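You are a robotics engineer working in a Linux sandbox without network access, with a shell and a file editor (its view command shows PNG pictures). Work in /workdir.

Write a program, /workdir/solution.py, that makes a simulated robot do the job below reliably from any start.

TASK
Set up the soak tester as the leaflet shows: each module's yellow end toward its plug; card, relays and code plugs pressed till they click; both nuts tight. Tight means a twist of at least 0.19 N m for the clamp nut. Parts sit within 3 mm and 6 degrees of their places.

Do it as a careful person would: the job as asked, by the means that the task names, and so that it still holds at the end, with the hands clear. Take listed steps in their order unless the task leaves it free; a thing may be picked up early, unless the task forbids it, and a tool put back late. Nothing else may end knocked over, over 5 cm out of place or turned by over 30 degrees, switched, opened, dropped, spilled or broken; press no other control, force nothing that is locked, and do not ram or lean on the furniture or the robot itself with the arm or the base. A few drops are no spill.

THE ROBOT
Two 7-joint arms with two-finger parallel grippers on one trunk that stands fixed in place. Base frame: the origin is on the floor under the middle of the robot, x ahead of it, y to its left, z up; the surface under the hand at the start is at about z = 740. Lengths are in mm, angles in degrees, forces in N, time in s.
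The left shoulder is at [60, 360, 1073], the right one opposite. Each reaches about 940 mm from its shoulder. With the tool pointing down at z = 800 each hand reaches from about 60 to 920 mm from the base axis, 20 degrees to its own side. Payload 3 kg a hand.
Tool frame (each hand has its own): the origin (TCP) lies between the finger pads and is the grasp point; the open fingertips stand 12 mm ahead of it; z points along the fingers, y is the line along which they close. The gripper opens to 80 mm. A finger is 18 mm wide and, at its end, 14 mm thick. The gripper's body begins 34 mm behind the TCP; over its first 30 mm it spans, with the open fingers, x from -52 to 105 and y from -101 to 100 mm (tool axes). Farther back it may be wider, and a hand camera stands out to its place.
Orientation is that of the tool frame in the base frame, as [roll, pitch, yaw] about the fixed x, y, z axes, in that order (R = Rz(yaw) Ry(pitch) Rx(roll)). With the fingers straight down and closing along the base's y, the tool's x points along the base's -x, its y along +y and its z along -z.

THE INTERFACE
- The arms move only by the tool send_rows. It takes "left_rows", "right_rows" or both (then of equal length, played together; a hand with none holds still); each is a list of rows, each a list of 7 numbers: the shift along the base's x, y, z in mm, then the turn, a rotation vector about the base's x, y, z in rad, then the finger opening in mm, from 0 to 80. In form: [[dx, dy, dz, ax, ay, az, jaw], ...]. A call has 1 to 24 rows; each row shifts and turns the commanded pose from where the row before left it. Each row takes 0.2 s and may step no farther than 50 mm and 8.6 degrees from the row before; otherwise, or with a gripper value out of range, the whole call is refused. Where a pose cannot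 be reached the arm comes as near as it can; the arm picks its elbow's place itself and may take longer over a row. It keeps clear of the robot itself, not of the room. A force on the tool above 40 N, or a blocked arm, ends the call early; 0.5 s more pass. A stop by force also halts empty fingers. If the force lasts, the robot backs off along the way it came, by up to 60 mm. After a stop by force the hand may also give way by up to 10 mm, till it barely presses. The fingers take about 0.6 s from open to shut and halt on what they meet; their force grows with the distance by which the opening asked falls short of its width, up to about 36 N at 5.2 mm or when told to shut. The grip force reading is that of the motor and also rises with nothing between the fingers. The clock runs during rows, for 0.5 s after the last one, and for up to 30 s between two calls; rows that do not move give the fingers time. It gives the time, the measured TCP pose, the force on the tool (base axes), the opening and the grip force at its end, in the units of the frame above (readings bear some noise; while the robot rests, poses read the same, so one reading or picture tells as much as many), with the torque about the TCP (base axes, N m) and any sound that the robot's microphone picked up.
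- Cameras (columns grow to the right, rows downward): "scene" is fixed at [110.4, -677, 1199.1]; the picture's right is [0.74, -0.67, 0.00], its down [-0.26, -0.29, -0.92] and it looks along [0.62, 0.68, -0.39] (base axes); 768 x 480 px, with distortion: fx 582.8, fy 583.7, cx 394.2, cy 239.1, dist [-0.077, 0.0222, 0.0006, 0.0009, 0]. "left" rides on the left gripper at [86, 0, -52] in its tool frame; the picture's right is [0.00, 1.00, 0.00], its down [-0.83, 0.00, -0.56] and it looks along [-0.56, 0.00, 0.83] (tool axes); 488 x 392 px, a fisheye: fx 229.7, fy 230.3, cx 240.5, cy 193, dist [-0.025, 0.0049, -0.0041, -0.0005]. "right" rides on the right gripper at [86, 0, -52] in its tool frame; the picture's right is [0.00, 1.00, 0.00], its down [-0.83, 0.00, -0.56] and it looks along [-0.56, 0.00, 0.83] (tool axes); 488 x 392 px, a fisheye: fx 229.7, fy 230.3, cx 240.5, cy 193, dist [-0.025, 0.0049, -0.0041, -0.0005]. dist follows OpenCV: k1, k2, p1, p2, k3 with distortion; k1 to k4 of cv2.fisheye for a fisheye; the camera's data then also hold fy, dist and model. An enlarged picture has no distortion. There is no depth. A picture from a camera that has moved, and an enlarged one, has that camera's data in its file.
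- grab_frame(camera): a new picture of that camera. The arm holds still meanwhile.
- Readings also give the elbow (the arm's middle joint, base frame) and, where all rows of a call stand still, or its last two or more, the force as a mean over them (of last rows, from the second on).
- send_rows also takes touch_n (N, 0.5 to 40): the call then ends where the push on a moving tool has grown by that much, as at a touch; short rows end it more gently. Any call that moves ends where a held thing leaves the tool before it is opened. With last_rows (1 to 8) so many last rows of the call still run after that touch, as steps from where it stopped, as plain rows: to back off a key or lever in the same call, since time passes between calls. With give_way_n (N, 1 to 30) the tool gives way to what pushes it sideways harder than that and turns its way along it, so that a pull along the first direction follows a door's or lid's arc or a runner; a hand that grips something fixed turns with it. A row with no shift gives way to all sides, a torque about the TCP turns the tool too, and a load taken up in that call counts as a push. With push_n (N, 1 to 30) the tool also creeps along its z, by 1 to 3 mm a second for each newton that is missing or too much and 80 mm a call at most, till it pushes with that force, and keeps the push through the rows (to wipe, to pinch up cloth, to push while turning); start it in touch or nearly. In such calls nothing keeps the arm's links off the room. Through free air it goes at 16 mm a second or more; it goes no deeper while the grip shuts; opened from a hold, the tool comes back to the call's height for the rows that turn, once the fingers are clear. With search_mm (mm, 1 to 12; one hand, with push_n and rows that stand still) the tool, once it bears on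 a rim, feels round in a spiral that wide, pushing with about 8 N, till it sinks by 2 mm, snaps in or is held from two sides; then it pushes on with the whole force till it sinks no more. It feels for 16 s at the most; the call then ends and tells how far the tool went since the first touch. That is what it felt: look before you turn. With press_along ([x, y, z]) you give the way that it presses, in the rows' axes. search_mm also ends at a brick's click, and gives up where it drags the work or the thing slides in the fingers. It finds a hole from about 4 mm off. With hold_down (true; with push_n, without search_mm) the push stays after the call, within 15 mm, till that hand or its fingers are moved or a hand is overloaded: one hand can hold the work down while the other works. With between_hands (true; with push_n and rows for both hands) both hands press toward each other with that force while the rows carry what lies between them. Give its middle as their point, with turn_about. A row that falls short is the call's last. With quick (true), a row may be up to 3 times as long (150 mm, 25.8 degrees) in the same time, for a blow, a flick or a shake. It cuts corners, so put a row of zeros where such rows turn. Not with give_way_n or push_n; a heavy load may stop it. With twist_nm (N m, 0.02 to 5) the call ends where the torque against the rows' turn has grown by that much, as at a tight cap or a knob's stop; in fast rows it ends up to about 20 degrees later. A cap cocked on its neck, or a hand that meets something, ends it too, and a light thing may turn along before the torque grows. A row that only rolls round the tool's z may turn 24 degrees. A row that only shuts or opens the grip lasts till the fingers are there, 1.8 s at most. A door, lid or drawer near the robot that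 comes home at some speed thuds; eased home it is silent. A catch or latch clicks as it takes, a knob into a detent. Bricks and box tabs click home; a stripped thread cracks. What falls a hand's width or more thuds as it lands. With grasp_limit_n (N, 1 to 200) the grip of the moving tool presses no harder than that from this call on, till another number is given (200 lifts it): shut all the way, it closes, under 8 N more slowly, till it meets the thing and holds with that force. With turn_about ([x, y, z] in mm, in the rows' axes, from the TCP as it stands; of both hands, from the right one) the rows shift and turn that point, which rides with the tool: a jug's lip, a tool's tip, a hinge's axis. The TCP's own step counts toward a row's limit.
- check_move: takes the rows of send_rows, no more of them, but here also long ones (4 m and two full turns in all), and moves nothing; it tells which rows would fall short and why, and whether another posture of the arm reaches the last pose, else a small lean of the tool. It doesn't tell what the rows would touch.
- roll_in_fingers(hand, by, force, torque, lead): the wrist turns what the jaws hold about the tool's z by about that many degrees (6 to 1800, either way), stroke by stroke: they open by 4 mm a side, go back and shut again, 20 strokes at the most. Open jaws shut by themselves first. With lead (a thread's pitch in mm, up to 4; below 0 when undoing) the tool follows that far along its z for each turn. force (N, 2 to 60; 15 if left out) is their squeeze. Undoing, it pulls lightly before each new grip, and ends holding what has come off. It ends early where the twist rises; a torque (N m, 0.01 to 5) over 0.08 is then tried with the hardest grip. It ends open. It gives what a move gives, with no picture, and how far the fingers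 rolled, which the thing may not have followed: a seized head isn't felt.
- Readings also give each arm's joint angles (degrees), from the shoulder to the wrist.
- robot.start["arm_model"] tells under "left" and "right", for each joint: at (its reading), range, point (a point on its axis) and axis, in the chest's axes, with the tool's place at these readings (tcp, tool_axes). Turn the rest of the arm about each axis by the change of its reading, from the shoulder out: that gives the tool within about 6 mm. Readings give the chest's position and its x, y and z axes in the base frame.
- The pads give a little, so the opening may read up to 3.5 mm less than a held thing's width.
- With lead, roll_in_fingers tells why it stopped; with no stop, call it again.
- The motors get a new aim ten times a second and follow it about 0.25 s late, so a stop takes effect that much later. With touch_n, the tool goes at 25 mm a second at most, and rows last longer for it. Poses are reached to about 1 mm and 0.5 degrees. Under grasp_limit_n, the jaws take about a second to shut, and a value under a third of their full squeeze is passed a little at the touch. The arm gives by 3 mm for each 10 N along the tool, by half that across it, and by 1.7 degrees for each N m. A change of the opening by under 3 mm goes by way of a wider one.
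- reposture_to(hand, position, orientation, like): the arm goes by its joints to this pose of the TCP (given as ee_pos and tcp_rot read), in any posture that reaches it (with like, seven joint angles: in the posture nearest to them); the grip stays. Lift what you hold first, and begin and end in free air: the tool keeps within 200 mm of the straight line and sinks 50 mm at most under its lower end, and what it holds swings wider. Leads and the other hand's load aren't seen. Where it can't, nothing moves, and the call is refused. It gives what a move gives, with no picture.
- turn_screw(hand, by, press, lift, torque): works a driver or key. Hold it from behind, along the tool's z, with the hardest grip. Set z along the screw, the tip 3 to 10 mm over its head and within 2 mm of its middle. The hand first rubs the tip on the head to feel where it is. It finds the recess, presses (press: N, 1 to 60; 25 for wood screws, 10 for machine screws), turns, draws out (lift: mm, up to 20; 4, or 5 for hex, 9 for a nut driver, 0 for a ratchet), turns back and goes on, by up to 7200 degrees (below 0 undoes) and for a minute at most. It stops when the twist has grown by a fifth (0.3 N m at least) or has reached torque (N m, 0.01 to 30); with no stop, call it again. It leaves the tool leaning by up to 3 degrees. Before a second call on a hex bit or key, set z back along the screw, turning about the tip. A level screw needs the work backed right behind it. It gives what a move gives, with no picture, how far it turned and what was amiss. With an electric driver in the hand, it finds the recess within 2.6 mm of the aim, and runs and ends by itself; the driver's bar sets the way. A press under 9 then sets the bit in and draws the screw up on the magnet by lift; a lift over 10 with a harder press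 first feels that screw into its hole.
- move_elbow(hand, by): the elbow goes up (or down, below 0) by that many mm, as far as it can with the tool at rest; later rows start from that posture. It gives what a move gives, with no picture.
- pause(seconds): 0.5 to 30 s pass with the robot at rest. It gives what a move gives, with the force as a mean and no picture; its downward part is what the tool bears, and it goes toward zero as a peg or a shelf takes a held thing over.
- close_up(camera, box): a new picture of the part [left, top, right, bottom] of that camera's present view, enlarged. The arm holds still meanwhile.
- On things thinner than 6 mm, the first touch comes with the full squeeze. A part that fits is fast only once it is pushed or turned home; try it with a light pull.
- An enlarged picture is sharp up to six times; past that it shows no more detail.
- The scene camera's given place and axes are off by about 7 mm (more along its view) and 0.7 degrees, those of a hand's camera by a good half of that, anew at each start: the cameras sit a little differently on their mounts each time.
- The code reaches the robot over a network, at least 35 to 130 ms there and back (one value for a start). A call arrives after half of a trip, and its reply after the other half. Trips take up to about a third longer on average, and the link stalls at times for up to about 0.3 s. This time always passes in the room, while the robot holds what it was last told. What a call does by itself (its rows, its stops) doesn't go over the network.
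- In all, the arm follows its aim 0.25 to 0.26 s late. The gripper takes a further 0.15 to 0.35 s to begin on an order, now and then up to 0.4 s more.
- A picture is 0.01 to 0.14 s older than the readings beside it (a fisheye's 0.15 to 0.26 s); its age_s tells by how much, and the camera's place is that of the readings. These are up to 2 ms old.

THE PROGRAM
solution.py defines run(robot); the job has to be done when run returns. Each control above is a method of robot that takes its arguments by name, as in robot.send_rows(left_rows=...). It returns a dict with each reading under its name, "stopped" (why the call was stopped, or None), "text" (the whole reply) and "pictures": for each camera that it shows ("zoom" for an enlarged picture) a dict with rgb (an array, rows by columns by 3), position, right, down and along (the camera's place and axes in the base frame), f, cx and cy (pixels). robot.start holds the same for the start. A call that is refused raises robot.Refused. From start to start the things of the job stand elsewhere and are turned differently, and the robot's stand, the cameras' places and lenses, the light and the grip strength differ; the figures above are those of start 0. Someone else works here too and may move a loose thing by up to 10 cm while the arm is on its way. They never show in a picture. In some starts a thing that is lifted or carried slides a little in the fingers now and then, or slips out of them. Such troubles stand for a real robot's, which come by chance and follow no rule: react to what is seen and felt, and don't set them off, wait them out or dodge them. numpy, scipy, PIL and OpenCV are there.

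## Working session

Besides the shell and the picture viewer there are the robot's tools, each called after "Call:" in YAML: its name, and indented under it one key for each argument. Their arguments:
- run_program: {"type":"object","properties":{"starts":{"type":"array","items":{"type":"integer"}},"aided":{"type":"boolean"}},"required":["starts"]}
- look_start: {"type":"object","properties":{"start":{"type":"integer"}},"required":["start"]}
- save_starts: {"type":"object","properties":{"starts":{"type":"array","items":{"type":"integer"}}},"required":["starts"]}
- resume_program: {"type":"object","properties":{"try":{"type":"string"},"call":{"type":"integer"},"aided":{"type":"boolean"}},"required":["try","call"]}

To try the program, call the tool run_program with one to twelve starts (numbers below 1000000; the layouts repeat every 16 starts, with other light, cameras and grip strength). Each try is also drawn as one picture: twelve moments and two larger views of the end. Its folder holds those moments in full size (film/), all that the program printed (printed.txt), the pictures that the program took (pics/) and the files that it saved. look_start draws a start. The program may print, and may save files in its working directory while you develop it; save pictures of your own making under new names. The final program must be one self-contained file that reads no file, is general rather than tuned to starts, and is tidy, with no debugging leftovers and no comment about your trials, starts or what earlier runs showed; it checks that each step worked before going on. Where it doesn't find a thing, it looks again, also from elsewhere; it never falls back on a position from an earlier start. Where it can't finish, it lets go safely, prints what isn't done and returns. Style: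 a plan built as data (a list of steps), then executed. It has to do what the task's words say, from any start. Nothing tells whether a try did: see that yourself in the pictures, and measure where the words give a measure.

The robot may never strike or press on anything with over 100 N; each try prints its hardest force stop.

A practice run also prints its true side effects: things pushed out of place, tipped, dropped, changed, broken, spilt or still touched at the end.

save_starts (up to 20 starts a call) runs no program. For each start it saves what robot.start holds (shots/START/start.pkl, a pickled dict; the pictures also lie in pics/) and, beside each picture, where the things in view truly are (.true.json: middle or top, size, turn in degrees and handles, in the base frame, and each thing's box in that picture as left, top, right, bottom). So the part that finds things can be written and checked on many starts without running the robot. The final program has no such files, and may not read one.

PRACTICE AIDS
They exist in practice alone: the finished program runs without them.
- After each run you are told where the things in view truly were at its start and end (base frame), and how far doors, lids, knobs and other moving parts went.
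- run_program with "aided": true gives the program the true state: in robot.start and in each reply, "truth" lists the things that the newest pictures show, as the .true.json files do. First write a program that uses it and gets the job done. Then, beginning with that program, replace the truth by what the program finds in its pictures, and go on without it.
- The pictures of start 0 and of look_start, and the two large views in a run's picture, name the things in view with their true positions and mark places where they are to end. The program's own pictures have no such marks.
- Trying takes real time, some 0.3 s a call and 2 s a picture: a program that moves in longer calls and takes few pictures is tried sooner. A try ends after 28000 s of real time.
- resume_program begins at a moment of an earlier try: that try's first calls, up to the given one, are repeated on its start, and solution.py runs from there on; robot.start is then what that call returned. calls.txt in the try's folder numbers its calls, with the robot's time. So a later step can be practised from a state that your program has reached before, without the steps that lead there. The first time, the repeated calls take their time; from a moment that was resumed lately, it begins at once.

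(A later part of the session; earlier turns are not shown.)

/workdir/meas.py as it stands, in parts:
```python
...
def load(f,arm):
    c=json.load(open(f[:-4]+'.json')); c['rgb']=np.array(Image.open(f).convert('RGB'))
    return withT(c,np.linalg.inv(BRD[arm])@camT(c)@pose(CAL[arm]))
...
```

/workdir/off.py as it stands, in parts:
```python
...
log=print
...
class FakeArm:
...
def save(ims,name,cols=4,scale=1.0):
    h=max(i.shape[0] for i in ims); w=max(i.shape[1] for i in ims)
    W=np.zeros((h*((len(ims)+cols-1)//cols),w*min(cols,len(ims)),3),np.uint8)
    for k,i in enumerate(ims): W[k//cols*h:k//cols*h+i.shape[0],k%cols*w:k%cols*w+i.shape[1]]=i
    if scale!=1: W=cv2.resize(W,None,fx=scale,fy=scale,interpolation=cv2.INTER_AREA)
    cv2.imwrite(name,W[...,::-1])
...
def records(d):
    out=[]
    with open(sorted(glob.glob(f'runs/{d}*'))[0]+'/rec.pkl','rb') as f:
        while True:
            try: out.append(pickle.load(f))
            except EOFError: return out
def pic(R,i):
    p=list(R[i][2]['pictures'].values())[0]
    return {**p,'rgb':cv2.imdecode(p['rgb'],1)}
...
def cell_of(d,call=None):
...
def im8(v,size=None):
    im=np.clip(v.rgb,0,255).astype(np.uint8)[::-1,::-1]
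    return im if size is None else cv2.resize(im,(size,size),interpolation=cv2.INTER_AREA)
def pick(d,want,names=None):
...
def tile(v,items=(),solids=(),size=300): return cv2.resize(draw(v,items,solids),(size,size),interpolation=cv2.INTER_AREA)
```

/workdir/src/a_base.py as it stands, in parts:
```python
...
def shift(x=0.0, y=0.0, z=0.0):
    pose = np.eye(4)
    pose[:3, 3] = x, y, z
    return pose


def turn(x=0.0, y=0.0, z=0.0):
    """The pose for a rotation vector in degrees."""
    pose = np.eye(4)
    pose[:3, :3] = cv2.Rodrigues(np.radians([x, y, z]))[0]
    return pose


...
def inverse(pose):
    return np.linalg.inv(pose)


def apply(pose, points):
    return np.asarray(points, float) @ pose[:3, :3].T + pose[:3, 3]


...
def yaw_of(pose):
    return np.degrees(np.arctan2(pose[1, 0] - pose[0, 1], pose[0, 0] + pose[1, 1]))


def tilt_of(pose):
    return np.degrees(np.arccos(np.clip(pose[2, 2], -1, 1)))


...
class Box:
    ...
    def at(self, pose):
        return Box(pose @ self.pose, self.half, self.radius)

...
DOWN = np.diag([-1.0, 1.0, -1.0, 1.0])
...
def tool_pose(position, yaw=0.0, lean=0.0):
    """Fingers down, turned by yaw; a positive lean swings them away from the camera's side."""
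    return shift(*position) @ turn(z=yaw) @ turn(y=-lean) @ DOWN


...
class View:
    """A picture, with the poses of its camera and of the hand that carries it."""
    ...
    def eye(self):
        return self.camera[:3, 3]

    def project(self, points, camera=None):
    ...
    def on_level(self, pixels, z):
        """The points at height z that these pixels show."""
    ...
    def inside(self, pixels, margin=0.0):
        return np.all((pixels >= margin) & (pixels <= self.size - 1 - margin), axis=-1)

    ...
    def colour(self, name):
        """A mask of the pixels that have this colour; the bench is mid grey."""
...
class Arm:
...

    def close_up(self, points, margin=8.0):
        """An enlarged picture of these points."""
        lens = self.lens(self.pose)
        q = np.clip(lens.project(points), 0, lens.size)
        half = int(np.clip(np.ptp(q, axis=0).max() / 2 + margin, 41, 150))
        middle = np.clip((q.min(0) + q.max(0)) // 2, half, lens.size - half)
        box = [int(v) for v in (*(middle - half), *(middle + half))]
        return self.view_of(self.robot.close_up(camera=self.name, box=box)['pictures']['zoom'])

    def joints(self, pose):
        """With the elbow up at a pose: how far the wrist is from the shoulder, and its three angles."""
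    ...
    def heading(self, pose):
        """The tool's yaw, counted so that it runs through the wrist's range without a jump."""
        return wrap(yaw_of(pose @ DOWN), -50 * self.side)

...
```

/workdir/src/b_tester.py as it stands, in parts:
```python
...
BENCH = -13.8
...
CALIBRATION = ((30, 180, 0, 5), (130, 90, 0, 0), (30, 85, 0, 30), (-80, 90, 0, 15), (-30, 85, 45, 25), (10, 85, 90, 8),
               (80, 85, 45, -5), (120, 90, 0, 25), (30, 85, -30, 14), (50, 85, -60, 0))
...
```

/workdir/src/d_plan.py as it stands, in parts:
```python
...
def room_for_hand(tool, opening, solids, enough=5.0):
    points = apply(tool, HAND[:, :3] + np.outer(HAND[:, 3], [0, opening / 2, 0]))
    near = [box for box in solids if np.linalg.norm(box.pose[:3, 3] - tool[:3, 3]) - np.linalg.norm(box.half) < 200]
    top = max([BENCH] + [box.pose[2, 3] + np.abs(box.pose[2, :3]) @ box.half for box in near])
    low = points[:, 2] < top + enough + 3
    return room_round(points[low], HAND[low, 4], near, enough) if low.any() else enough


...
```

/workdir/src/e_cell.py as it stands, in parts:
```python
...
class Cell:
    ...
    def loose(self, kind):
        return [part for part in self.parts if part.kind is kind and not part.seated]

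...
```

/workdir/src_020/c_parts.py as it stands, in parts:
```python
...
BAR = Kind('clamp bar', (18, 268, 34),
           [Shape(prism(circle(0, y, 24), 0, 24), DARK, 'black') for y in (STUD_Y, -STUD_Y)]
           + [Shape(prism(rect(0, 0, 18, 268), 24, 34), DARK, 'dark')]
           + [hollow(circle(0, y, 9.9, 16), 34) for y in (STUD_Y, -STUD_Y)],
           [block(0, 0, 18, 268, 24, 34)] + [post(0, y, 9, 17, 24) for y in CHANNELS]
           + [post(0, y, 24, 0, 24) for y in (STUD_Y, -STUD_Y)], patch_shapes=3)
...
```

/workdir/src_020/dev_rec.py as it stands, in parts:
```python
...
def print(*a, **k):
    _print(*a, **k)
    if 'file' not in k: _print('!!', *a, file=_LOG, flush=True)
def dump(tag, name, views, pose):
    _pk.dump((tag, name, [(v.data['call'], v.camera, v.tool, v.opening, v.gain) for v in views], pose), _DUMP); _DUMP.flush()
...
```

```bash
cd /workdir; cat > t4.py <<'E'
from off import *
R=records('021_start52'); ims=[]
for i,(n,kw,r) in enumerate(R[:180]):
    if i>72 and n=='close_up' and kw['camera']=='left' and i in (76,78,81,123,125,164,166,169): ims.append(cv2.putText(cv2.resize(np.ascontiguousarray(pic(R,i)['rgb'][::-1,::-1]),(220,220)),str(i),(5,20),0,0.7,(255,0,255),2))
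save(ims,'pics/x.png',4)
a=cv2.imread('pics/x.png'); f=[cv2.resize(cv2.imread(x),(440,275)) for x in sorted(glob.glob('runs/021_start52/film/*'))[2:6]]
cv2.imwrite('pics/x.png',np.vstack([a,np.hstack(f[:2]),np.hstack(f[2:])]))
E
python t4.py; sed -n '98p;139p;175p' runs/021_start52/calls.txt; cat runs/021_start52/printed.txt | tail -8 | cut -c1-300
```

```text
98 169.8 s send_rows
139 257.7 s send_rows
175 329.7 s send_rows
yellow plug: test drop
clamp bar: no clamp bar is within reach
clamp bar: no clamp bar is within reach
clamp bar: no clamp bar is within reach
clamp bar: no clamp bar is within reach
clamp bar: no clamp bar is within reach
clamp bar: no clamp bar is within reach
NOT DONE clamp bar: given up
```

View /workdir/pics/x.png

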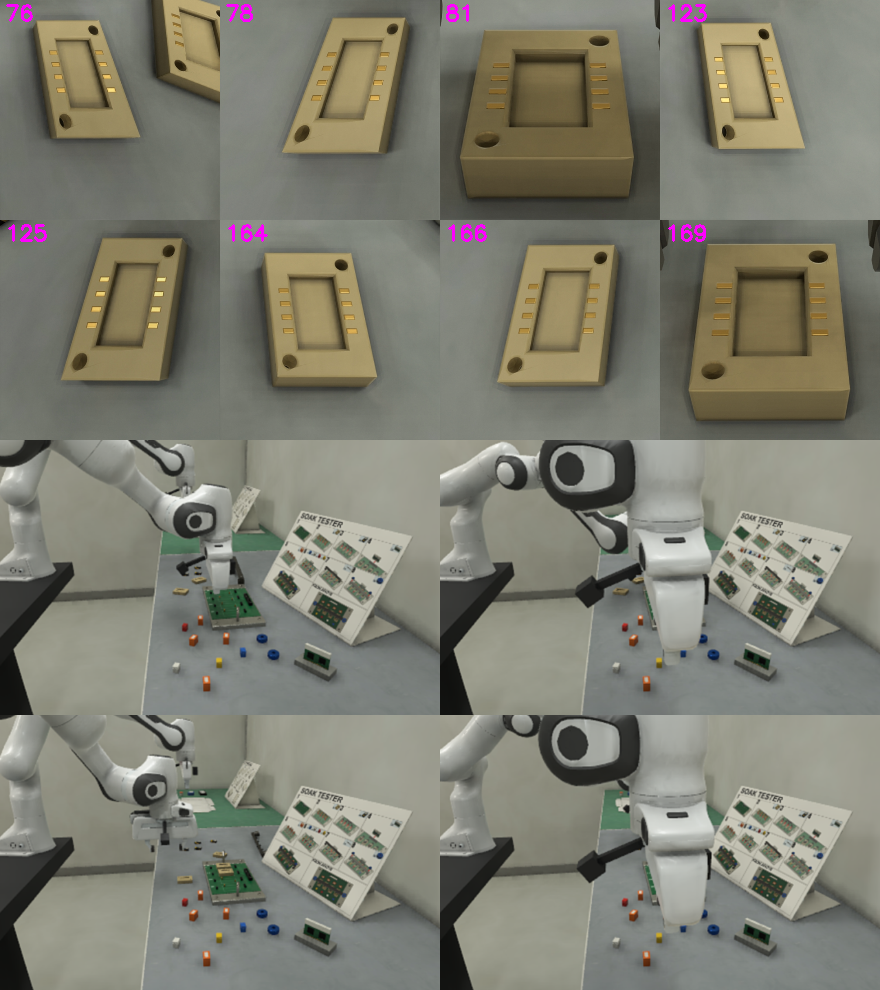

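```bash
cd /workdir; cat > t4.py <<'E'
from off import *
ims=[]
for run in ('021_start59','021_start54'):
    D=pick(run,('survey','examine','miss'))
    print([(t,k.name[:3],v[0].call) for t,k,v,p in D])
    S=[d for d in D if d[0]=='survey' and d[2][0].call>(884 if run.endswith('59') else 596)][0]
    vs=[v for v in S[2] if v.data.get('model')!='fisheye']
    for v in vs:
        c=v.on_level(v.size/2,BENCH)[0]
        if c[0]<-60 and abs(c[1])<200:
            ims.append(im8(v,300)); m=np.dstack([v.colour('black')*255,v.colour('dark')*255,v.colour('dark')*255])[::-1,::-1]; ims.append(cv2.resize(m,(300,300)))
    if run.endswith('59'):
        M=[d for d in D if d[0]=='miss' and d[1] is BAR][0]; ims.append(tile(M[2][0],[(BAR,M[3])]))
        E=[d for d in D if d[0]=='examine' and d[1] is BAR][0]; ims+= [im8(v,300) for v in E[2][:3]]
save(ims,'pics/x.png',4)
E
python t4.py
```

```text
[('survey', 'cla', 60), ('miss', 'soc', 97), ('survey', 'cla', 108), ('survey', 'cla', 398), ('examine', 'car', 415), ('examine', 'car', 423), ('examine', 'car', 431), ('examine', 'car', 439), ('survey', 'cla', 485), ('examine', 'rel', 501), ('examine', 'rel', 527), ('examine', 'rel', 557), ('survey', 'cla', 696), ('examine', 'yel', 713), ('examine', 'yel', 738), ('miss', 'cla', 850), ('survey', 'cla', 856), ('survey', 'cla', 889), ('examine', 'cla', 913), ('survey', 'cla', 925), ('examine', 'cla', 942), ('survey', 'cla', 955), ('examine', 'cla', 971), ('miss', 'cla', 980), ('survey', 'cla', 986), ('examine', 'cla', 1011)]
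[('survey', 'cla', 60), ('survey', 'cla', 181), ('examine', 'soc', 198), ('survey', 'cla', 317), ('examine', 'mod', 334), ('survey', 'cla', 601), ('examine', 'cla', 618), ('examine', 'cla', 628), ('survey', 'cla', 641), ('examine', 'cla', 666), ('examine', 'cla', 675), ('survey', 'cla', 688), ('examine', 'cla', 705), ('examine', 'cla', 715), ('survey', 'cla', 728), ('examine', 'cla', 745), ('examine', 'cla', 755), ('survey', 'cla', 768), ('examine', 'cla', 792), ('examine', 'cla', 801)]
```

View /workdir/pics/x.png

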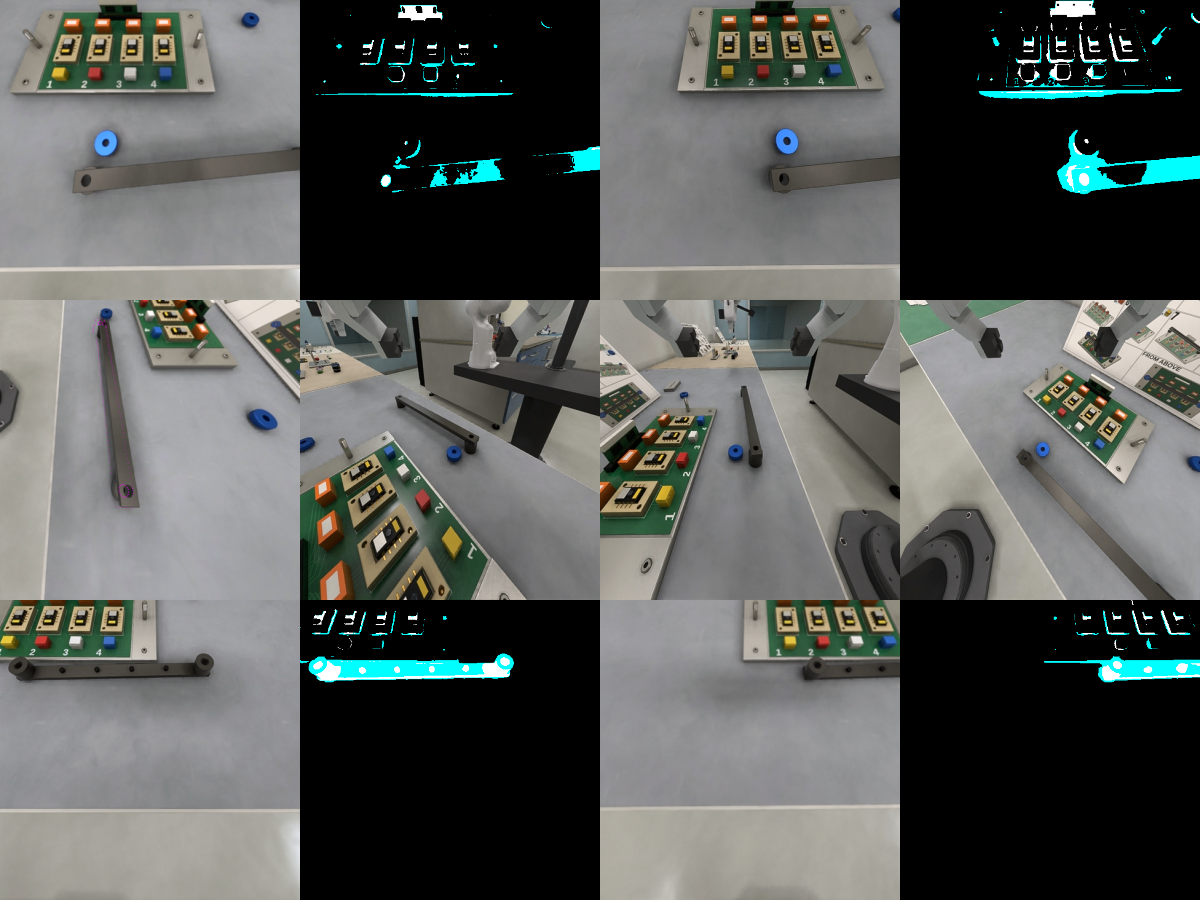

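```bash
cd /workdir; f(){ echo "== $1"; sed 's/  */ /g' runs/021_start$1/log.txt | grep -v -E '^ seen [12]|REPOST|^survey' | awk "/$2/{p=1} p" | head -${3:-30} | cut -c1-${4:-200}; }; f 55 "^clamp bar" 62 165; f 58 "^card" 24 190
```

```text
== 55
clamp bar call 973 left via [-130. -80.] [0. 0. 1.] 6.8 [105.12 246.69] -177 grip 20.6 [ 0. 0. 29.] [16. 16. 89.]
 seen 3 [-0.09 -0.07 0.72] 0.85 0.77 z -13.9
 grip 19.6 [-0.37 0.27 0.2 ] [-0.02 0.71 -0.11] 0.93
!! clamp bar: test drop
TROUBLE call 987 [ 8.56 247.53 82.22] [ 6. 45. 7. 93. -24. 24. -57.]
LOST clamp bar from [105.12 246.69 -15.13] stop [ 8.66 247.53 82.32] call 988 
 odd [array([ 8.68, 247.93, 68.95])] [array([118.22, 258.14, -5.8 ])]
 locate clamp bar 628/0.65/91 435/0.64/98 locate clamp bar 506/0.78/105 217/0.31/86 -> (array([135.21, 246.39, -0.95]), array([-0.96, 0. , -0.26]), -179) call 1016
clamp bar call 1016 left via [-147. 240.] [-1. 0. 0.] 58.2 [151.61 246.56] -179 grip 24.0 [ -9.12 -122. 12.09] [ 116. -0. -138.]
 seen 3 [-0.43 0.17 0.56] 0.76 0.73 z 3.8
 grip 23.1 [ 0.57 -0.08 0.71] [ 0.01 -0.76 -0.19] 0.65
!! clamp bar: the left arm was stopped: stopped in row 16 (left hand): the force on the tool passed its limit at 56 N (the r
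TROUBLE call 1028 [ 65.69 324.78 122.85] [ 12. 49. -7. 80. 2. 34. -42.]
!! clamp bar: the left arm was stopped: stopped in row 4 (left hand): the force on the tool passed its limit at 41 N (the re
TROUBLE call 1030 [ 54.5 325.29 122.03] [ 11. 47. -6. 82. -0. 35. -51.]
LOST clamp bar from [151.61 246.56 3.53] stop [ 54.5 325.29 122.03] call 1031 
 odd [array([-45.23, 272.74, 81.23])] [array([ 71.84, 289.01, -5.8 ])]
 locate clamp bar 349/0.56/168 199/0.27/77 locate clamp bar 465/0.75/176 181/0.26/9 -> (array([ 50.83, 222.85, 11.17]), array([ 0. , 0.06, -1. ]), -16) call 1059
clamp bar call 1059 left via [-145.97 40. ] [-0.94 0. -0.34] 61.6 [ 51.13 223.88] -16 grip 24.0 [ -0.64 -122. 5.85] [177. 0. -31.]
 seen 3 [0.04 0.02 0.23] 0.7 0.78 z 28.6
 grip 24.0 [ 0.78 -0.39 0.42] [-0.11 2.53 -0.11] 0.89
 PIVOT? 0.24
 hand [-2.54 -0.03 -2.12] [ 0.43 -9.27 -0.33] 0.26 24.0
 down 11.38 [ 75. 66. -42. 90. -33. 8. -85.]
 locate clamp bar 556/1.00/180 47/0.16/29 locate clamp bar 556/1.00/180 -> (array([-132.53, 39.84, 2.3 ]), array([-0., 0., -1.]), -2) call 1089
clamp bar call 1089 left via [-146.74 -200. ] [-0.98 0. -0.17] 60.1 [-132.53 39.84] -2 grip 24.0 [ -3.19 122. 6.1 ] [ -0. -125. -0.]
 seen 3 [ 0.04 0.1 -0.1 ] 0.83 0.82 z 19.2
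 grip 23.8 [-0.5 -0.04 -0.13] [-0.24 1.88 0.08] 0.83
 hand [ 1.23 -0.07 -1.72] [-0.5 -1.15 -0.06] 1.0 23.8
 down -0.19 [ 38. 57. 3. 83. -45. 26. 78.]
 locate clamp bar 527/0.89/106 513/0.88/106 locate clamp bar 514/0.88/106 231/0.29/80 -> (array([-130.42, -200.4 , -1.02]), array([-0.96, -0. , -0.28]), 0) call 1119
clamp bar call 1119 right via [-147. -200.] [-1. -0. 0.] 50.7 [-146.76 -200.31] 0 grip 10.0 [-13.5 0. 29. ] [-69. -69. 69.]
 seen 3 [ 0.02 -0.03 0.08] 0.8 0.64 z 4.4
 grip 9.5 [ 0.29 0.09 -0.58] [-0.02 -0.46 0.1 ] 0.67
 hand [-0.15 0.01 -0.44] [-0.04 0.26 -0.05] 0.88 9.5
 down 0.67 [ 1. 39. 9. 111. -12. 31. -72.]
 locate clamp bar 523/0.88/105 519/0.88/105 locate clamp bar 523/0.88/105 -> (array([-127.59, -199.46, -1.54]), array([ 0.97, 0. , -0.26]), 180) call 1145
clamp bar call 1145 right via [-147. -200.] [1. 0. 0.] 50.6 [-144.01 -199.47] 180 grip 10.0 [13.5 -0. 29. ] [-69. 69. -69.]
 seen 3 [0.09 0.1 0.58] 0.72 0.56 z 3.6
 grip 9.6 [-0.01 -0.41 -0.79] [0.02 0.43 0.16] 0.68
!! clamp bar: test drop
TROUBLE call 1158 [-118.51 -199.81 23.45] snap [ -6. 39. 16. 112. -18. 32. -68.]
LOST clamp bar from [-144.01 -199.47 2.89] stop [-118.51 -199.81 23.55] call 1159 snap
 odd [array([-130.32, -200.01, 7.5 ])] [array([-118.75, -186.54, -5.8 ])]
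 locate clamp bar 542/0.91/106 540/0.90/106 locate clamp bar 540/0.91/106 227/0.28/79 -> (array([-127.12, -198.59, -1.19]), array([ 0.96, 0. , -0.27]), -180) call 11
clamp bar call 1188 right via [-113. -200.] [1. 0. 0.] 51.6 [-143.48 -198.66] -180 grip 10.0 [13.58 -0.32 29. ] [67. 73. 73.]
 seen 3 [0.1 0.18 0.03] 0.79 0.56 z 3.3
 grip 9.7 [ 0.61 -0.8 -0.19] [-0.07 2.68 0.4 ] 0.57
 hand [ 0.45 -0.98 -1.94] [ 0.03 -0.98 -0.44] 0.88 9.7
 down -2.4 [-12. 40. 22. 115. -34. 33. -55.]
 locate clamp bar 504/0.90/106 495/0.89/105 locate clamp bar 498/0.89/106 -> (array([-132.23, -199.86, -1.42]), array([ 0.96, -0. , -0.27]), 0) call 1215
clamp bar call 1215 left via [-173. -80.] [1. 0. 0.] 51.8 [-115.85 -199.86] 0 grip 10.0 [14.77 2.6 29. ] [-74. 62. -62.]
 seen 3 [-0.41 -0.2 0.8 ] 0.64 0.42 z 5.1
 grip 9.9 [ 0.11 0.33 -0.34] [-0.03 -0.31 -0.21] 0.55
 hand [ 0.11 0.07 -0.21] [-0.03 -0.04 0.06] 0.88 9.9
 down -0.45 [ 15. 58. 32. 89. -33. 37. -31.]
 locate clamp bar 470/0.87/107 469/0.87/107 locate clamp bar 468/0.87/107 -> (array([-192.79, -80.81, -1.46]), array([-0.96, -0. , -0.29]), 180) call 1242
clamp bar call 1242 left via [-173. -40.] [-1. -0. 0.] 51.8 [-176.53 -80.8 ] 180 grip 10.0 [-14.94 1.31 29. ] [-72. -66. 66.]
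 seen 3 [ 0. -0.06 0.58] 0.78 0.51 z 3.7
 grip 10.1 [-0.67 0.67 3.62] [ 0.1 1.48 -0.78] 0.18
 hand [-0.25 -0.58 -4.13] [-0.05 -0.83 0.78] 0.9 10.1
 down -1.08 [ 22. 53. 23. 87. -30. 49. -31.]
== 58
card call 342 right final [66. 0.] [0. 0. 1.] 11.8 [ 104.06 -362.44] 8 grip 60.0 [ 0. 0. 42.35] [ 0. -20. 0.]
 seen 3 [0.34 0.22 0.34] 0.88 0.77 z -7.5
 grip 59.7 [-0.08 0.39 -0.34] [-0.08 0. 0.3 ] 0.87
!! card: test drop
TROUBLE call 355 [ 27.17 -123.79 64.44] [17. 51. -3. 86. -4. 24. 14.]
LOST card from [ 104.06 -362.44 -7.75] stop [ 27.48 -124.79 64.34] call 356 
 odd [array([ 27.68, -123.56, 43.66])] [array([ -26.2 , -181.43, -5.8 ]), array([ -41.59, -120.36, 9. ]), array([-59.99, -40.12, -5.8 ]), array([ 19.53, -109.24, 9. ]), array([-64.09, 84.68,
 locate card 1497/0.99/85 locate card 1497/0.99/85 556/0.38/86 -> (array([ -25.8 , -182.11, -11.44]), array([ 1. , -0. , 0.08]), -6) call 384
card call 384 right via [-130.89 27.19] [ 0.96 0.2 -0.2 ] 99.4 [ -3. -184.46] -6 pinch 52.9 [ 13.3 -10.9 36.09] [ 22. 101. 35.]
 seen 3 [ 0.01 0.01 -0.16] 1.0 1.0 z -13.4
!! card: the fingers did not close on the card
TROUBLE call 393 [ -38.32 -191.07 2.15] [ 16. 63. -7. 65. 1. 71. -18.]
 odd [array([ -25.5 , -181.57, -11.57])] [array([ -2.24, -173.88, -5.8 ]), array([ -40.23, -126.07, 9. ]), array([-60.29, 2.3 , -5.8 ]), array([-224.42, -234.88, -5.8 ]), array([ 31.55, -119
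 locate card 1350/0.98/85 826/0.58/86 locate card 1350/0.98/85 774/0.55/90 -> (array([ -1.78, -171.11, -11.23]), array([-1. , 0. , 0.09]), 179) call 430
card call 430 right via [-132.34 25.39] [-1. 0. 0.09] 99.3 [ 21.13 -171.64] 179 pinch 52.3 [-10.02 18.17 33.89] [ 95. -41. -104.]
 seen 3 [-0.07 -0. -0.28] 0.99 0.98 z -13.2
!! card: the fingers did not close on the card
TROUBLE call 439 [ -11.54 -199.71 0.16] [ 16. 56. -8. 82. 10. 43. -41.]
 odd [array([ -1.93, -170.99, -11.22])] [array([ 19.85, -172.7 , -5.8 ]), array([ -53.26, -110.44, 9. ]), array([-59.96, -17.08, -5.8 ]), array([-50.13, 112.92, 9. ]), array([-227.7 , 89.93,
 locate card 1341/0.98/84 locate card 1341/0.98/84 772/0.55/91 -> (array([ 20.95, -174.6 , -11.41]), array([ 0.99, -0. , 0.1 ]), -1) call 469
card call 469 right via [-113.4 35.57] [ 0.99 -0. 0.1 ] 100.4 [ 43.82 -174.96] -1 pinch 48.1 [ 10.61 -30.51 26.03] [55. 70. 61.]
 seen 3 [ 0.03 -0.01 0.36] 0.93 0.88 z -13.1
!! card: the fingers did not close on the card
TROUBLE call 478 [ 18.15 -205.46 2.96] [ 4. 60. 6. 73. -8. 46. -63.]
```

```bash
cd /workdir; f(){ echo "== $1"; sed 's/  */ /g' runs/021_start$1/log.txt | grep -v -E '^ seen [12]|REPOST|^survey|^ odd' | sed 's/array//g; s/.*locate.*\( [0-9]*\/[0-9.]*\/[0-9]*\) [0-9/.]* ->/ loc\1/' | awk "/$2/{p=1} p" | head -${3:-30} | cut -c1-${4:-200}; }; f 56 "module 4: test" 60 175 | grep -v -E "^ (seen|grip|hand)" | head -24; f 55 "card: test" 50 175 | grep -v -E "^ (seen)" | head -28;  f 50 "module 2: test" 75 175 | grep -E -B4 -A1 "did not close|force on"
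```

```text
== 56
!! module 4: test drop
TROUBLE call 417 [-130.13 238.93 10.03] [ 13. 40. 3. 111. -5. 30. -40.]
LOST module from [-130. 240. -13.8] stop [-130.13 238.93 10.03] call 418 
 loc 458/1.00/0 (([-130.67, 240.13, -10.13]), ([-0., 0., 1.]), -60) call 446
module call 446 left via [-130. 200.] [0. 0. 1.] 12.0 [-130.67 240.13] -60 grip 25.0 [ 0. 0. 15.5] [ -0. -0. -90.]
 down 0.3 [ 22. 42. -2. 108. 3. 30. -43.]
module call 464 left via [-130. 200.] [0. 0. 1.] 11.4 [-130. 200.] 30 grip 15.0 [-0. 0. 15.5] [ 0. -0. 0.]
 down 0.32 [ 21. 42. -1. 108. 1. 30. -42.]
module call 481 left via [-130. 200.] [0. 0. 1.] 11.4 [-130. 200.] -60 grip 15.0 [-0. 0. 15.5] [ 0. -0. 0.]
 down 0.33 [ 19. 42. 0. 108. 0. 31. -41.]
module call 498 left via [-130. 200.] [0. 0. 1.] 11.4 [-130. 200.] -60 grip 15.0 [-0. 0. 15.5] [ 0. -0. 0.]
 down -0.05 [ 19. 42. 1. 107. -2. 31. -39.]
module call 515 left via [-130. 200.] [0. 0. 1.] 11.4 [-130. 200.] -60 grip 15.0 [-0. 0. 15.5] [ 0. -0. 0.]
 down 0.39 [ 17. 42. 2. 108. -3. 30. -39.]
module call 532 left via [-130. 200.] [0. 0. 1.] 11.4 [-130. 200.] -60 grip 15.0 [-0. 0. 15.5] [ 0. -0. 0.]
 down -0.03 [ 16. 42. 3. 107. -4. 31. -38.]
module call 549 left via [-130. 200.] [0. 0. 1.] 11.4 [-130. 200.] -60 grip 15.0 [-0. 0. 15.5] [ 0. -0. 0.]
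 down 0.18 [ 16. 42. 4. 108. -5. 30. -37.]
!! module 4: the module does not come to stand
TROUBLE call 566 [-130.13 199.95 26.27] [ 15. 39. 4. 108. -5. 32. -38.]
module call 594 left via [-130. 200.] [0. 0. 1.] 11.3 [-130.12 199.49] -61 grip 15.0 [-0. 0. 15.5] [ 0. -0. 0.]
 down 0.2 [ 17. 42. 3. 107. -4. 31. -38.]
module call 612 left via [-130. 200.] [0. 0. 1.] 11.4 [-130. 200.] -60 grip 15.0 [-0. 0. 15.5] [ 0. -0. 0.]
== 55
!! card: test drop
TROUBLE call 508 [ 26.4 -363.67 95.13] [-10. 45. 6. 90. 12. 31. -44.]
LOST card from [ 68.55 -364.62 -7.53] stop [ 26.4 -363.77 95.23] call 509 
 loc 1309/0.95/84 (([ 128.56, -341.9 , -11.19]), ([-1. , -0. , 0.1]), -134) call 537
card call 537 right via [-160. -102.65] [-0.98 0. 0.17] 24.2 [ 144.34 -325.32] -134 grip 60.0 [-13.05 0. 43.12] [ 0. -50. 0.]
!! card: the right arm was stopped: out of reach
TROUBLE call 539 [ 101.9 -434.25 81.96] [ -47. 99. 89. 56. -76. 59. -209.]
 loc 1279/0.93/85 (([ 128.77, -341.87, -11.18]), ([-1. , -0.01, 0.09]), -134) call 579
card call 579 right via [-160. -102.65] [-0.98 0. 0.17] 33.4 [ 144.62 -325.33] -134 grip 60.0 [-13.05 0. 43.12] [ 0. -50. 0.]
!! card: the right arm was stopped: out of reach
TROUBLE call 581 [ 100.93 -433.3 81.68] [ -48. 99. 88. 56. -75. 58. -209.]
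 loc 1318/0.96/85 (([ 128.73, -341.92, -11.04]), ([1. , 0.01, 0.09]), 46) call 614
card call 614 right via [-160. -102.65] [0.98 0. 0.17] 40.5 [ 144.57 -325.38] 46 grip 60.0 [13.05 0. 43.12] [ 76. 0. 163.]
!! card: the right arm was stopped: out of reach
TROUBLE call 616 [ 101.92 -433.55 82.12] [ -47. 98. 88. 56. -75. 58. -209.]
 loc 1288/0.94/84 (([ 128.69, -341.82, -10.87]), ([-1. , -0.01, 0.1 ]), -134) call 648
card call 648 right via [-160. -102.65] [-0.98 0. 0.17] 47.9 [ 144.48 -325.25] -134 grip 60.0 [-12.09 0. 44.27] [ 0. -50. 0.]
!! card: the right arm was stopped: out of reach
TROUBLE call 650 [ 101.84 -434.35 82.12] [ -48. 99. 89. 56. -75. 58. -209.]
 loc 1319/0.96/84 (([ 128.47, -341.95, -10.83]), ([0.99, 0.01, 0.1 ]), 46) call 690
card call 690 right final [66. 0.] [0. 0. 1.] 39.2 [ 144.31 -325.43] 46 grip 60.0 [13.64 0. 44.06] [ 0. 55. 0.]
 grip 58.8 [ 0.02 -0.02 0.25] [ 0.02 -0. 0.01] 0.53
 PIVOT? 0.82
 hand [-1.93 -0.12 0.08] [ 0.15 -3.41 -0.08] 0.97 58.8
 over (0, 0) [ 0.15 -0.27] left -0.32 of 0.0 [-0.44 -0.38] [-0.4 -0.1 2.3] snap
relay call 711 right final [40. 72.] [0. 0. 1.] 12.0 [ 58.58 -241.57] -29 grip 22.0 [ 0. 0. 24.68] [ 0. -25. 0.]
 grip 21.1 [0.03 0.06 0.7 ] [ 0.08 0. -0.07] 0.98
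LOST module from [-166.15 249.64 -13.77] stop [-0.26 23.71 33.44] call 271 
 loc 190/0.56/157 (([-9.49, 0.39, 10.87]), ([ 0. , -0.4 , -0.92]), 179) call 299
module call 299 right via [-130. 36.51] [ 0. -1. -0.09] 58.3 [-9.49 1.78] 179 grip 25.0 [ 0. -7.61 -5.02] [ 87. -87. 56.]
 seen 3 [-0.61 0.47 -1.42] 0.59 0.51 z 14.0
!! module 2: the fingers did not close on the module
TROUBLE call 308 [-5.55 -3.64 23.14] [19. 62. -2. 69. 57. 51. 70.]
--
 hand [-0. -0.06 -0.07] [ 0.03 -0. 0.01] 0.98 13.6
 over (0, 0) [-0.01 -0.03] left 0.11 of 0.5 [ 0.19 -0.43] [-0.2 0.4 1.4] 
 seated [ 0.27 -0.36 0.21] [ 0.33 -0.23 0.15] 0.98
module call 392 left via [-170. -40.] [0. 0. 1.] 19.3 [ 87.61 335.67] 35 grip 15.0 [-3. 0. 17.48] [ 0. -25. 0.]
!! module 4: the left arm was stopped: stopped in row 7 (left hand): the force on the tool passed its limit at 40 N (the re
TROUBLE call 398 [ 85.38 332.86 28.77] [ 26. 68. -28. 68. 11. 31. 45.]
--
LOST card from [ 85.87 -340.81 -7.43] stop [ 26.37 -216.94 89.96] call 475 
 loc 1374/0.94/86 (([ 36.94, -274.61, -11.62]), ([-1. , 0.01, 0.06]), 32) call 503
card call 503 right via [-188.09 5.11] [-0.95 -0.29 -0.12] 100.9 [ 17.38 -286.61] 32 pinch 55.8 [-13.57 5.46 25.87] [-37. -96. 56.]
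 seen 3 [ 0.07 -0.02 -0.25] 0.93 0.77 z -13.8
!! card: the fingers did not close on the card
TROUBLE call 512 [ 37.15 -268.94 7.99] [ -9. 64. 13. 67. 12. 50. -101.]
```

```bash
cd /workdir; grep -h "^survey" runs/021_start*/log.txt | sed 's/survey [0-9]* //; s/\[array.*//' | sort | uniq -c | sort -rn | head -20; echo; grep -n -E "^survey|force on" runs/021_start50/log.txt | cut -c1-70 | head -5; sed 's/  */ /g' runs/021_start56/log.txt | grep -E -B3 -A7 "does not lie right" | cut -c1-200; cat > t4.py <<'E'
from off import *
c=cell_of('021_start55'); a=c.arms[1]
R=records('021_start55')
def P(r,a):
    p=shift(*r[f'{a.name}_ee_pos']); p[:3,:3]=Rotation.from_euler('xyz',r[f'{a.name}_tcp_rot'],degrees=True).as_matrix(); return inverse(a.frame)@p
for i in (536,538,539):
    n,kw,r=R[i]; p=P(r,a); print(i,n,len(kw.get('right_rows',[])),p[:3,3].round(),round(a.heading(p)),round(tilt_of(p@DOWN)),np.round(a.joints(p)),np.round(r['right_joint angles']))
tool=shift(144.34,-325.32,-11)@turn(z=-134)@turn(y=84)@shift(-13,0,43)@turn(y=-50)@DOWN
print(round(a.heading(tool)),np.round(a.joints(tool)),tilt_of(tool@DOWN))
for a in c.arms:
  out=[]
  for aside, distance, yaw, lean in CALIBRATION:
    for back in range(0, 150, 5):
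        pose = tool_pose([-back, a.side * (aside + back / 4), 0], -a.side * yaw, lean) @ shift(z=-distance)
        if a.joints(pose)[0]<705: break
    out.append(np.round(a.joints(pose)[1:]).astype(int).tolist())
  print(out)
R=records('021_start50'); a=c.arms[0]
for i in range(393,400):
    n,kw,r=R[i]; p=P(r,a); print(i,n,len(kw.get('left_rows',[])),p[:3,3].round(),r['left_width'],r['left_wrist_force'],r['left_wrist_torque'])
E
python t4.py
```

```text
     61 {} 
     24 {'clamp bar': 1} 
     17 {'card': 1} 
      6 {'relay': 1} 
      5 {'socket': 1} 
      5 {'module': 1} 
      3 {'clamp bar': 1, 'relay': 1} 
      1 {'yellow plug': 1} 
      1 {'white plug': 1} 
      1 {'nut': 1} 
      1 {'card': 1, 'relay': 1} 
      1 {'card': 1, 'nut': 1} 

5:survey 0 {} [array([286.16, -35.59])]
31:survey 0 {} [array([286.16, -35.59])]
73:survey 0 {'module': 1} [array([286.16, -35.59])]
82:survey 1 {'module': 1} [array([286.16, -35.59])]
105:!! module 4: the left arm was stopped: stopped in row 7 (left hand
 hand [ 0.01 0.01 -0.04] [ 0.01 -0. 0.02] 1.0 45.1
 over (0, 0) [0.26 0.41] left 0.94 of 2.5 [0.36 0.01] [-1.1 0.3 0.1] 
 seated [-0.1 -0.33 0.59] [-4.14 0.46 0.43] 0.97
!! socket 4: the socket does not lie right
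TROUBLE call 211 [ -49.03 -148.95 105.52] [ 3. 40. 6. 96. 37. 47. 71.]
survey 1 {'socket': 1} [array([249.66, -41.06])]
 odd [array([ 0. , -72. , 5.5])] [array([ -2.41, -72.53, 9. ])]
 locate socket 843/1.00/0 842/1.00/0 locate socket 841/1.00/0 656/1.00/180 -> (array([ 0.24, -72.17, 5.96]), array([0., 0., 1.]), 0) call 248
module call 248 left final [ 0. 72.] [0. 0. 1.] 8.1 [-47.96 395.59] -27 grip 15.0 [ 0. 0. 15.4] [ 0. -4. 0.]
 seen 1 [ 0.24 -0.26 0.01] 1.0 1.0 z -13.9
 seen 2 [-0.06 0.33 0.56] 0.99 0.99 z -13.4
536 send_rows 11 [ 107. -321.  116.] -45 30 [678. -34.  41.  70.] [ 24.  63. -34.  67.  10.  37.  50.]
538 send_rows 24 [ 105. -398.   93.] 128 24 [ 676.   19.   34. -149.] [ -23.   62.   24.   67.  -14.   33. -133.]
539 send_rows 16 [ 102. -435.   82.] 211 32 [692.  39.  45. 112.] [ -47.   99.   89.   56.  -76.   59. -209.]
226 [704.  43.  41.  98.] 34.000000000000014
[[3, 66, 30], [0, 60, 21], [43, 21, 67], [12, 51, 44], [-15, 24, -27], [-8, 60, -67], [2, 70, -19], [31, 18, 51], [15, 54, 70], [0, 64, 87]]
[[-2, 57, 23], [0, 54, 14], [-56, 13, 75], [-11, 42, 38], [26, 20, -44], [9, 55, -75], [-2, 66, -25], [-33, 12, 46], [-17, 43, 66], [0, 58, 80]]
393 send_rows 13 [124. 299. 101.] 80.0 [0.5, 0.4, 0.3] [0.0, 0.04, -0.01]Traceback (most recent call last):
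  File "/workdir/t4.py", line 20, in <module>
    n,kw,r=R[i]; p=P(r,a); print(i,n,len(kw.get('left_rows',[])),p[:3,3].round(),r['left_width'],r['left_wrist_force'],r['left_wrist_torque'])
                   ~^^^^^
  File "/workdir/t4.py", line 5, in P
    p=shift(*r[f'{a.name}_ee_pos']); p[:3,:3]=Rotation.from_euler('xyz',r[f'{a.name}_tcp_rot'],degrees=True).as_matrix(); return inverse(a.frame)@p
             ~^^^^^^^^^^^^^^^^^^^^
KeyError: 'left_ee_pos'
```

```bash
cd /workdir; cat > t4.py <<'E'
from off import *
c=cell_of('021_start50'); a=c.arms[0]
def P(r,a):
    p=shift(*r[f'{a.name}_ee_pos']); p[:3,:3]=Rotation.from_euler('xyz',r[f'{a.name}_tcp_rot'],degrees=True).as_matrix(); return inverse(a.frame)@p
R=records('021_start50'); ims=[]
bar=c.loose(BAR)[0]; S=[b.at(bar.pose) for b in BAR.solids]; print(bar.pose[:3,3],yaw_of(bar.pose))
for i in range(393,400):
    n,kw,r=R[i]
    if n=='send_rows': p=P(r,a); print(i,n,len(kw.get('left_rows',[])),p[:3,3].round(),r['left_width'],r['left_wrist_force'],r['left_wrist_torque'],round(room_for_hand(p,r['left_width'],S,30),1), r['text'][:330] if r['stopped'] else '')
    else: ims.append(pic(R,i)['rgb'][::-1,::-1])
print(np.round(R[398][1]['left_rows'],1)[:,:3].tolist())
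for i in range(399,425):
    if R[i][0]=='grab_frame' and R[i][1]['camera']=='left': ims.append(pic(R,i)['rgb'][::-1,::-1])
save(ims[:4],'pics/x.png',2,0.8)
E
python t4.py; sed 's/  */ /g' runs/021_start50/log.txt | sed -n '100,112p' | cut -c1-200
```

```text
[125.77 263.78 -13.88] 8.415607642067352
393 send_rows 13 [124. 299. 101.] 80.0 [0.5, 0.4, 0.3] [0.0, 0.04, -0.01] 30 
395 send_rows 9 [ 89. 397. 101.] 80.0 [0.5, -0.4, 0.5] [0.0, -0.04, -0.01] 30 
397 send_rows 5 [ 89. 397. 101.] 24.1 [0.1, 0.4, 1.1] [0.0, -0.01, -0.01] 30 
398 send_rows 7 [ 86. 333.  30.] 24.1 [-2.3, 0.5, 3.0] [-0.06, -0.04, -0.06] 1.3 time: 725.9
left_ee_pos: [865.5, 282.6, 782.4]
left_tcp_rot: [-179.6, 25.2, -144.9]
left_wrist_force: [-2.3, 0.5, 3.0]
left_mean force: [-10.05, -2.07, 15.95]
left_wrist_torque: [-0.06, -0.04, -0.06]
left_width: 24.1
left_grasp_force: 0.1
left_joint angles: [26.2, 67.5, -27.7, 68.4, 11.1, 30.8, 44.7]
left_elbow: [363.5, 252.3, 1
399 send_rows 3 [ 86. 333.  29.] 24.0 [-2.2, -0.8, 1.6] [-0.07, -0.06, -0.13] 1.0 
[[-0.4, -9.1, -6.4], [-0.9, -22.6, -15.9], [-0.9, -22.6, -15.9], [-0.4, -9.1, -6.4], [0.0, -0.0, -36.0], [0.0, 0.0, 0.0], [0.0, 0.0, 0.0]]
 over (0, 0) [-0.01 -0.03] left 0.11 of 0.5 [ 0.19 -0.43] [-0.2 0.4 1.4] 
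 seated [ 0.27 -0.36 0.21] [ 0.33 -0.23 0.15] 0.98
module call 392 left via [-170. -40.] [0. 0. 1.] 19.3 [ 87.61 335.67] 35 grip 15.0 [-3. 0. 17.48] [ 0. -25. 0.]
 seen 1 [ 0.38 -0.39 -0. ] 0.9 0.9 z -13.5
 seen 2 [ 0.22 0.41 -0.5 ] 0.95 1.0 z -14.0
!! module 4: the left arm was stopped: stopped in row 7 (left hand): the force on the tool passed its limit at 40 N (the re
TROUBLE call 398 [ 85.38 332.86 28.77] [ 26. 68. -28. 68. 11. 31. 45.]
 REPOSTURE left [ 6. 29. -26. 100. 15. 55. -26.]
survey 0 {} [array([286.16, -35.59])]
module call 419 left via [-130. 0.] [0. 0. 1.] 12.9 [ 87.78 335.7 ] 36 grip 15.0 [-3. 0. 16.41] [ 0. -12. 0.]
 seen 1 [ 0.14 -0.29 0.02] 1.0 1.0 z -13.8
 seen 2 [ 0.14 0.1 -0.01] 1.0 1.0 z -13.8
 seen 3 [-0.02 0.01 0.09] 0.86 0.52 z -13.7
```

View /workdir/pics/x.png

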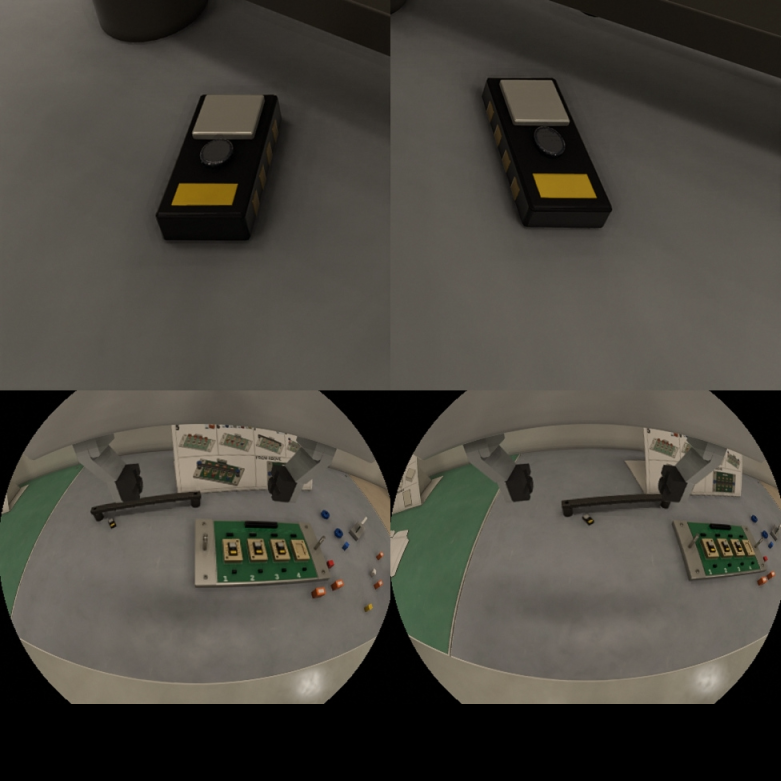

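```bash
cd /workdir; grep -h " pinch " runs/021_start*/log.txt | cut -d' ' -f1,2 | sort | uniq -c; cat > t4.py <<'E'
from off import *
import off
S=[]
for n in range(50,62):
    run=f'021_start{n}'
    D=pick(run,('survey','examine','take'),('bar','clamp bar'))
    L=[l for l in open(f'runs/{run}/log.txt')]
    last=None
    for k,(t,kind,views,info) in enumerate(D):
        if t=='survey': last=(views,info); continue
        if t=='examine':
            pack=lambda vs:[({a:b for a,b in v.data.items() if a!='rgb'},cv2.imencode('.jpg',v.data['rgb'],[1,97])[1],v.camera,v.tool,v.opening,v.gain) for v in vs]
            fresh=last is not None and views[0].call-last[0][0].call<45
            S.append((n,views[0].call,pack(views),info,pack(last[0]) if fresh else None))
            print(n,views[0].call,info[0].round(),fresh,end=' | ')
pickle.dump(S,open('/tmp/bars.pkl','wb'))
E
python t4.py; cat >> off.py <<'E'
def unpack(vs):
    out=[]
    for data,jpg,cam,tool,op,gain in vs:
        v=View({**data,'rgb':cv2.imdecode(jpg,1)},FakeArm(np.eye(4),np.eye(4),gain,op)); v.camera,v.tool=cam,tool; out.append(v)
    return out
E
python - <<'E'
from off import *
S=pickle.load(open('/tmp/bars.pkl','rb'))
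n,c,vs,info,sv=[s for s in S if s[0]==59][0]
V=unpack(sv); pose=shift(-150,-110,BENCH)@turn(z=4)
for v in V+unpack(vs):
    q=v.project(apply(pose,[[0,y,34] for y in (100,50,0,-50,-100)])); b=v.project(apply(pose,[[-25,y,0] for y in (100,0,-100)]))
    g=lambda q:[v.rgb[int(p[1])-1:int(p[1])+2,int(p[0])-1:int(p[0])+2].mean((0,1)).astype(int).tolist() for p in q if v.inside(p,2)]
    if g(q): print(g(q),'bench',g(b))
E
```

```text
      6 card call
50 1127 [125. 260.   3.] True | 50 1198 [-130.  -55.   44.] True | 51 883 [-129.  180.    3.] True | 52 851 [173. 312.  -6.] True | 52 889 [172. 296.  -6.] True | 52 918 [173. 317.  -6.] True | 52 948 [173. 313.  -6.] True | 52 985 [171. 294.  -6.] True | 53 869 [-27.  13.   9.] True | 54 618 [-83. -79.  -6.] True | 54 628 [-126.  -40.   50.] True | 54 666 [-70. -68.  -6.] True | 54 675 [-126.  -40.   50.] True | 54 705 [-84. -77.  -6.] True | 54 715 [-126.  -40.   50.] True | 54 745 [ -83. -139.   -6.] True | 54 755 [-126.  -40.   50.] True | 54 792 [-73.  23.  -6.] True | 54 801 [-126.  -40.   50.] True | 55 1010 [118. 258.  -6.] True | 55 1053 [ 72. 289.  -6.] True | 55 1082 [-130.   40.   -2.] False | 55 1112 [-130. -200.   -2.] False | 55 1138 [-130. -200.   -2.] False | 55 1181 [-119. -187.   -6.] True | 55 1208 [-130. -200.   -2.] True | 55 1236 [-190.  -80.   -2.] False | 55 1261 [-190.  -40.   -2.] False | 55 1286 [-190.    0.   -2.] False | 55 1311 [-190.    0.   -2.] False | 55 1336 [-190.    0.   -2.] False | 55 1361 [-190.    0.   -2.] False | 55 1397 [-201.   32.   -6.] True | 55 1423 [-190.    0.   -2.] False | 55 1448 [-190.    0.   -2.] False | 55 1473 [-190.    0.   -2.] False | 55 1498 [-190.    0.   -2.] False | 55 1523 [-190.    0.   -2.] False | 55 1548 [-190.    0.   -2.] False | 55 1573 [-190.    0.   -2.]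 False | 57 830 [-30. 302.   3.] True | 57 899 [-82.  -0.  58.] True | 57 928 [-129.   -1.    3.] True | 59 913 [-143.  -33.   45.] True | 59 942 [-143.  -33.   45.] True | 59 971 [-143.  -33.   45.] True | 59 1011 [-150. -116.   28.] True | 60 906 [117. 225.   3.] True | 60 965 [-122.  -83.    3.] True | 60 1008 [-125.   -3.    3.] True | 61 1163 [ 79. 317.   3.] True | 61 1219 [-126.  160.    3.] True | [[107, 101, 93], [88, 84, 78], [103, 97, 90], [94, 90, 84]] bench [[128, 130, 129], [131, 132, 132], [144, 145, 147]]
[[97, 91, 83], [120, 113, 104], [98, 92, 87]] bench [[147, 147, 149], [147, 146, 148]]
[[67, 65, 58], [68, 66, 59], [87, 83, 77], [80, 76, 69], [61, 58, 53]] bench [[94, 94, 95], [104, 105, 106], [110, 110, 112]]
[[50, 46, 40], [51, 48, 42], [73, 69, 63], [87, 83, 77], [72, 66, 61]] bench [[115, 115, 118], [115, 117, 117], [109, 109, 112]]
[[38, 38, 32], [50, 48, 41], [51, 48, 41], [52, 49, 43]] bench [[0, 0, 0], [127, 129, 129], [122, 123, 125]]
[[88, 84, 76], [79, 75, 68]] bench [[103, 106, 107], [122, 122, 122]]
[[86, 82, 76], [76, 73, 66], [58, 55, 49], [49, 47, 40], [47, 46, 42]] bench [[100, 99, 101], [107, 107, 106], [106, 106, 108]]
[[45, 45, 41], [46, 45, 41], [47, 46, 42], [0, 1, 1]] bench [[93, 96, 96], [104, 104, 104]]
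[[67, 63, 56], [69, 66, 61], [92, 92, 87], [103, 104, 100], [102, 102, 102]] bench [[69, 67, 59], [78, 75, 70], [106, 106, 105]]
[[67, 63, 58], [63, 63, 57], [62, 58, 53], [58, 58, 51], [58, 57, 54]] bench [[128, 130, 131], [137, 137, 139], [137, 138, 140]]
[[72, 69, 62], [111, 106, 97], [116, 110, 101], [86, 82, 75]] bench [[117, 118, 118], [136, 136, 136]]
[[64, 61, 53], [61, 58, 51], [58, 55, 47], [58, 55, 47], [59, 56, 48]] bench [[138, 140, 141], [141, 140, 142], [140, 139, 142]]
```

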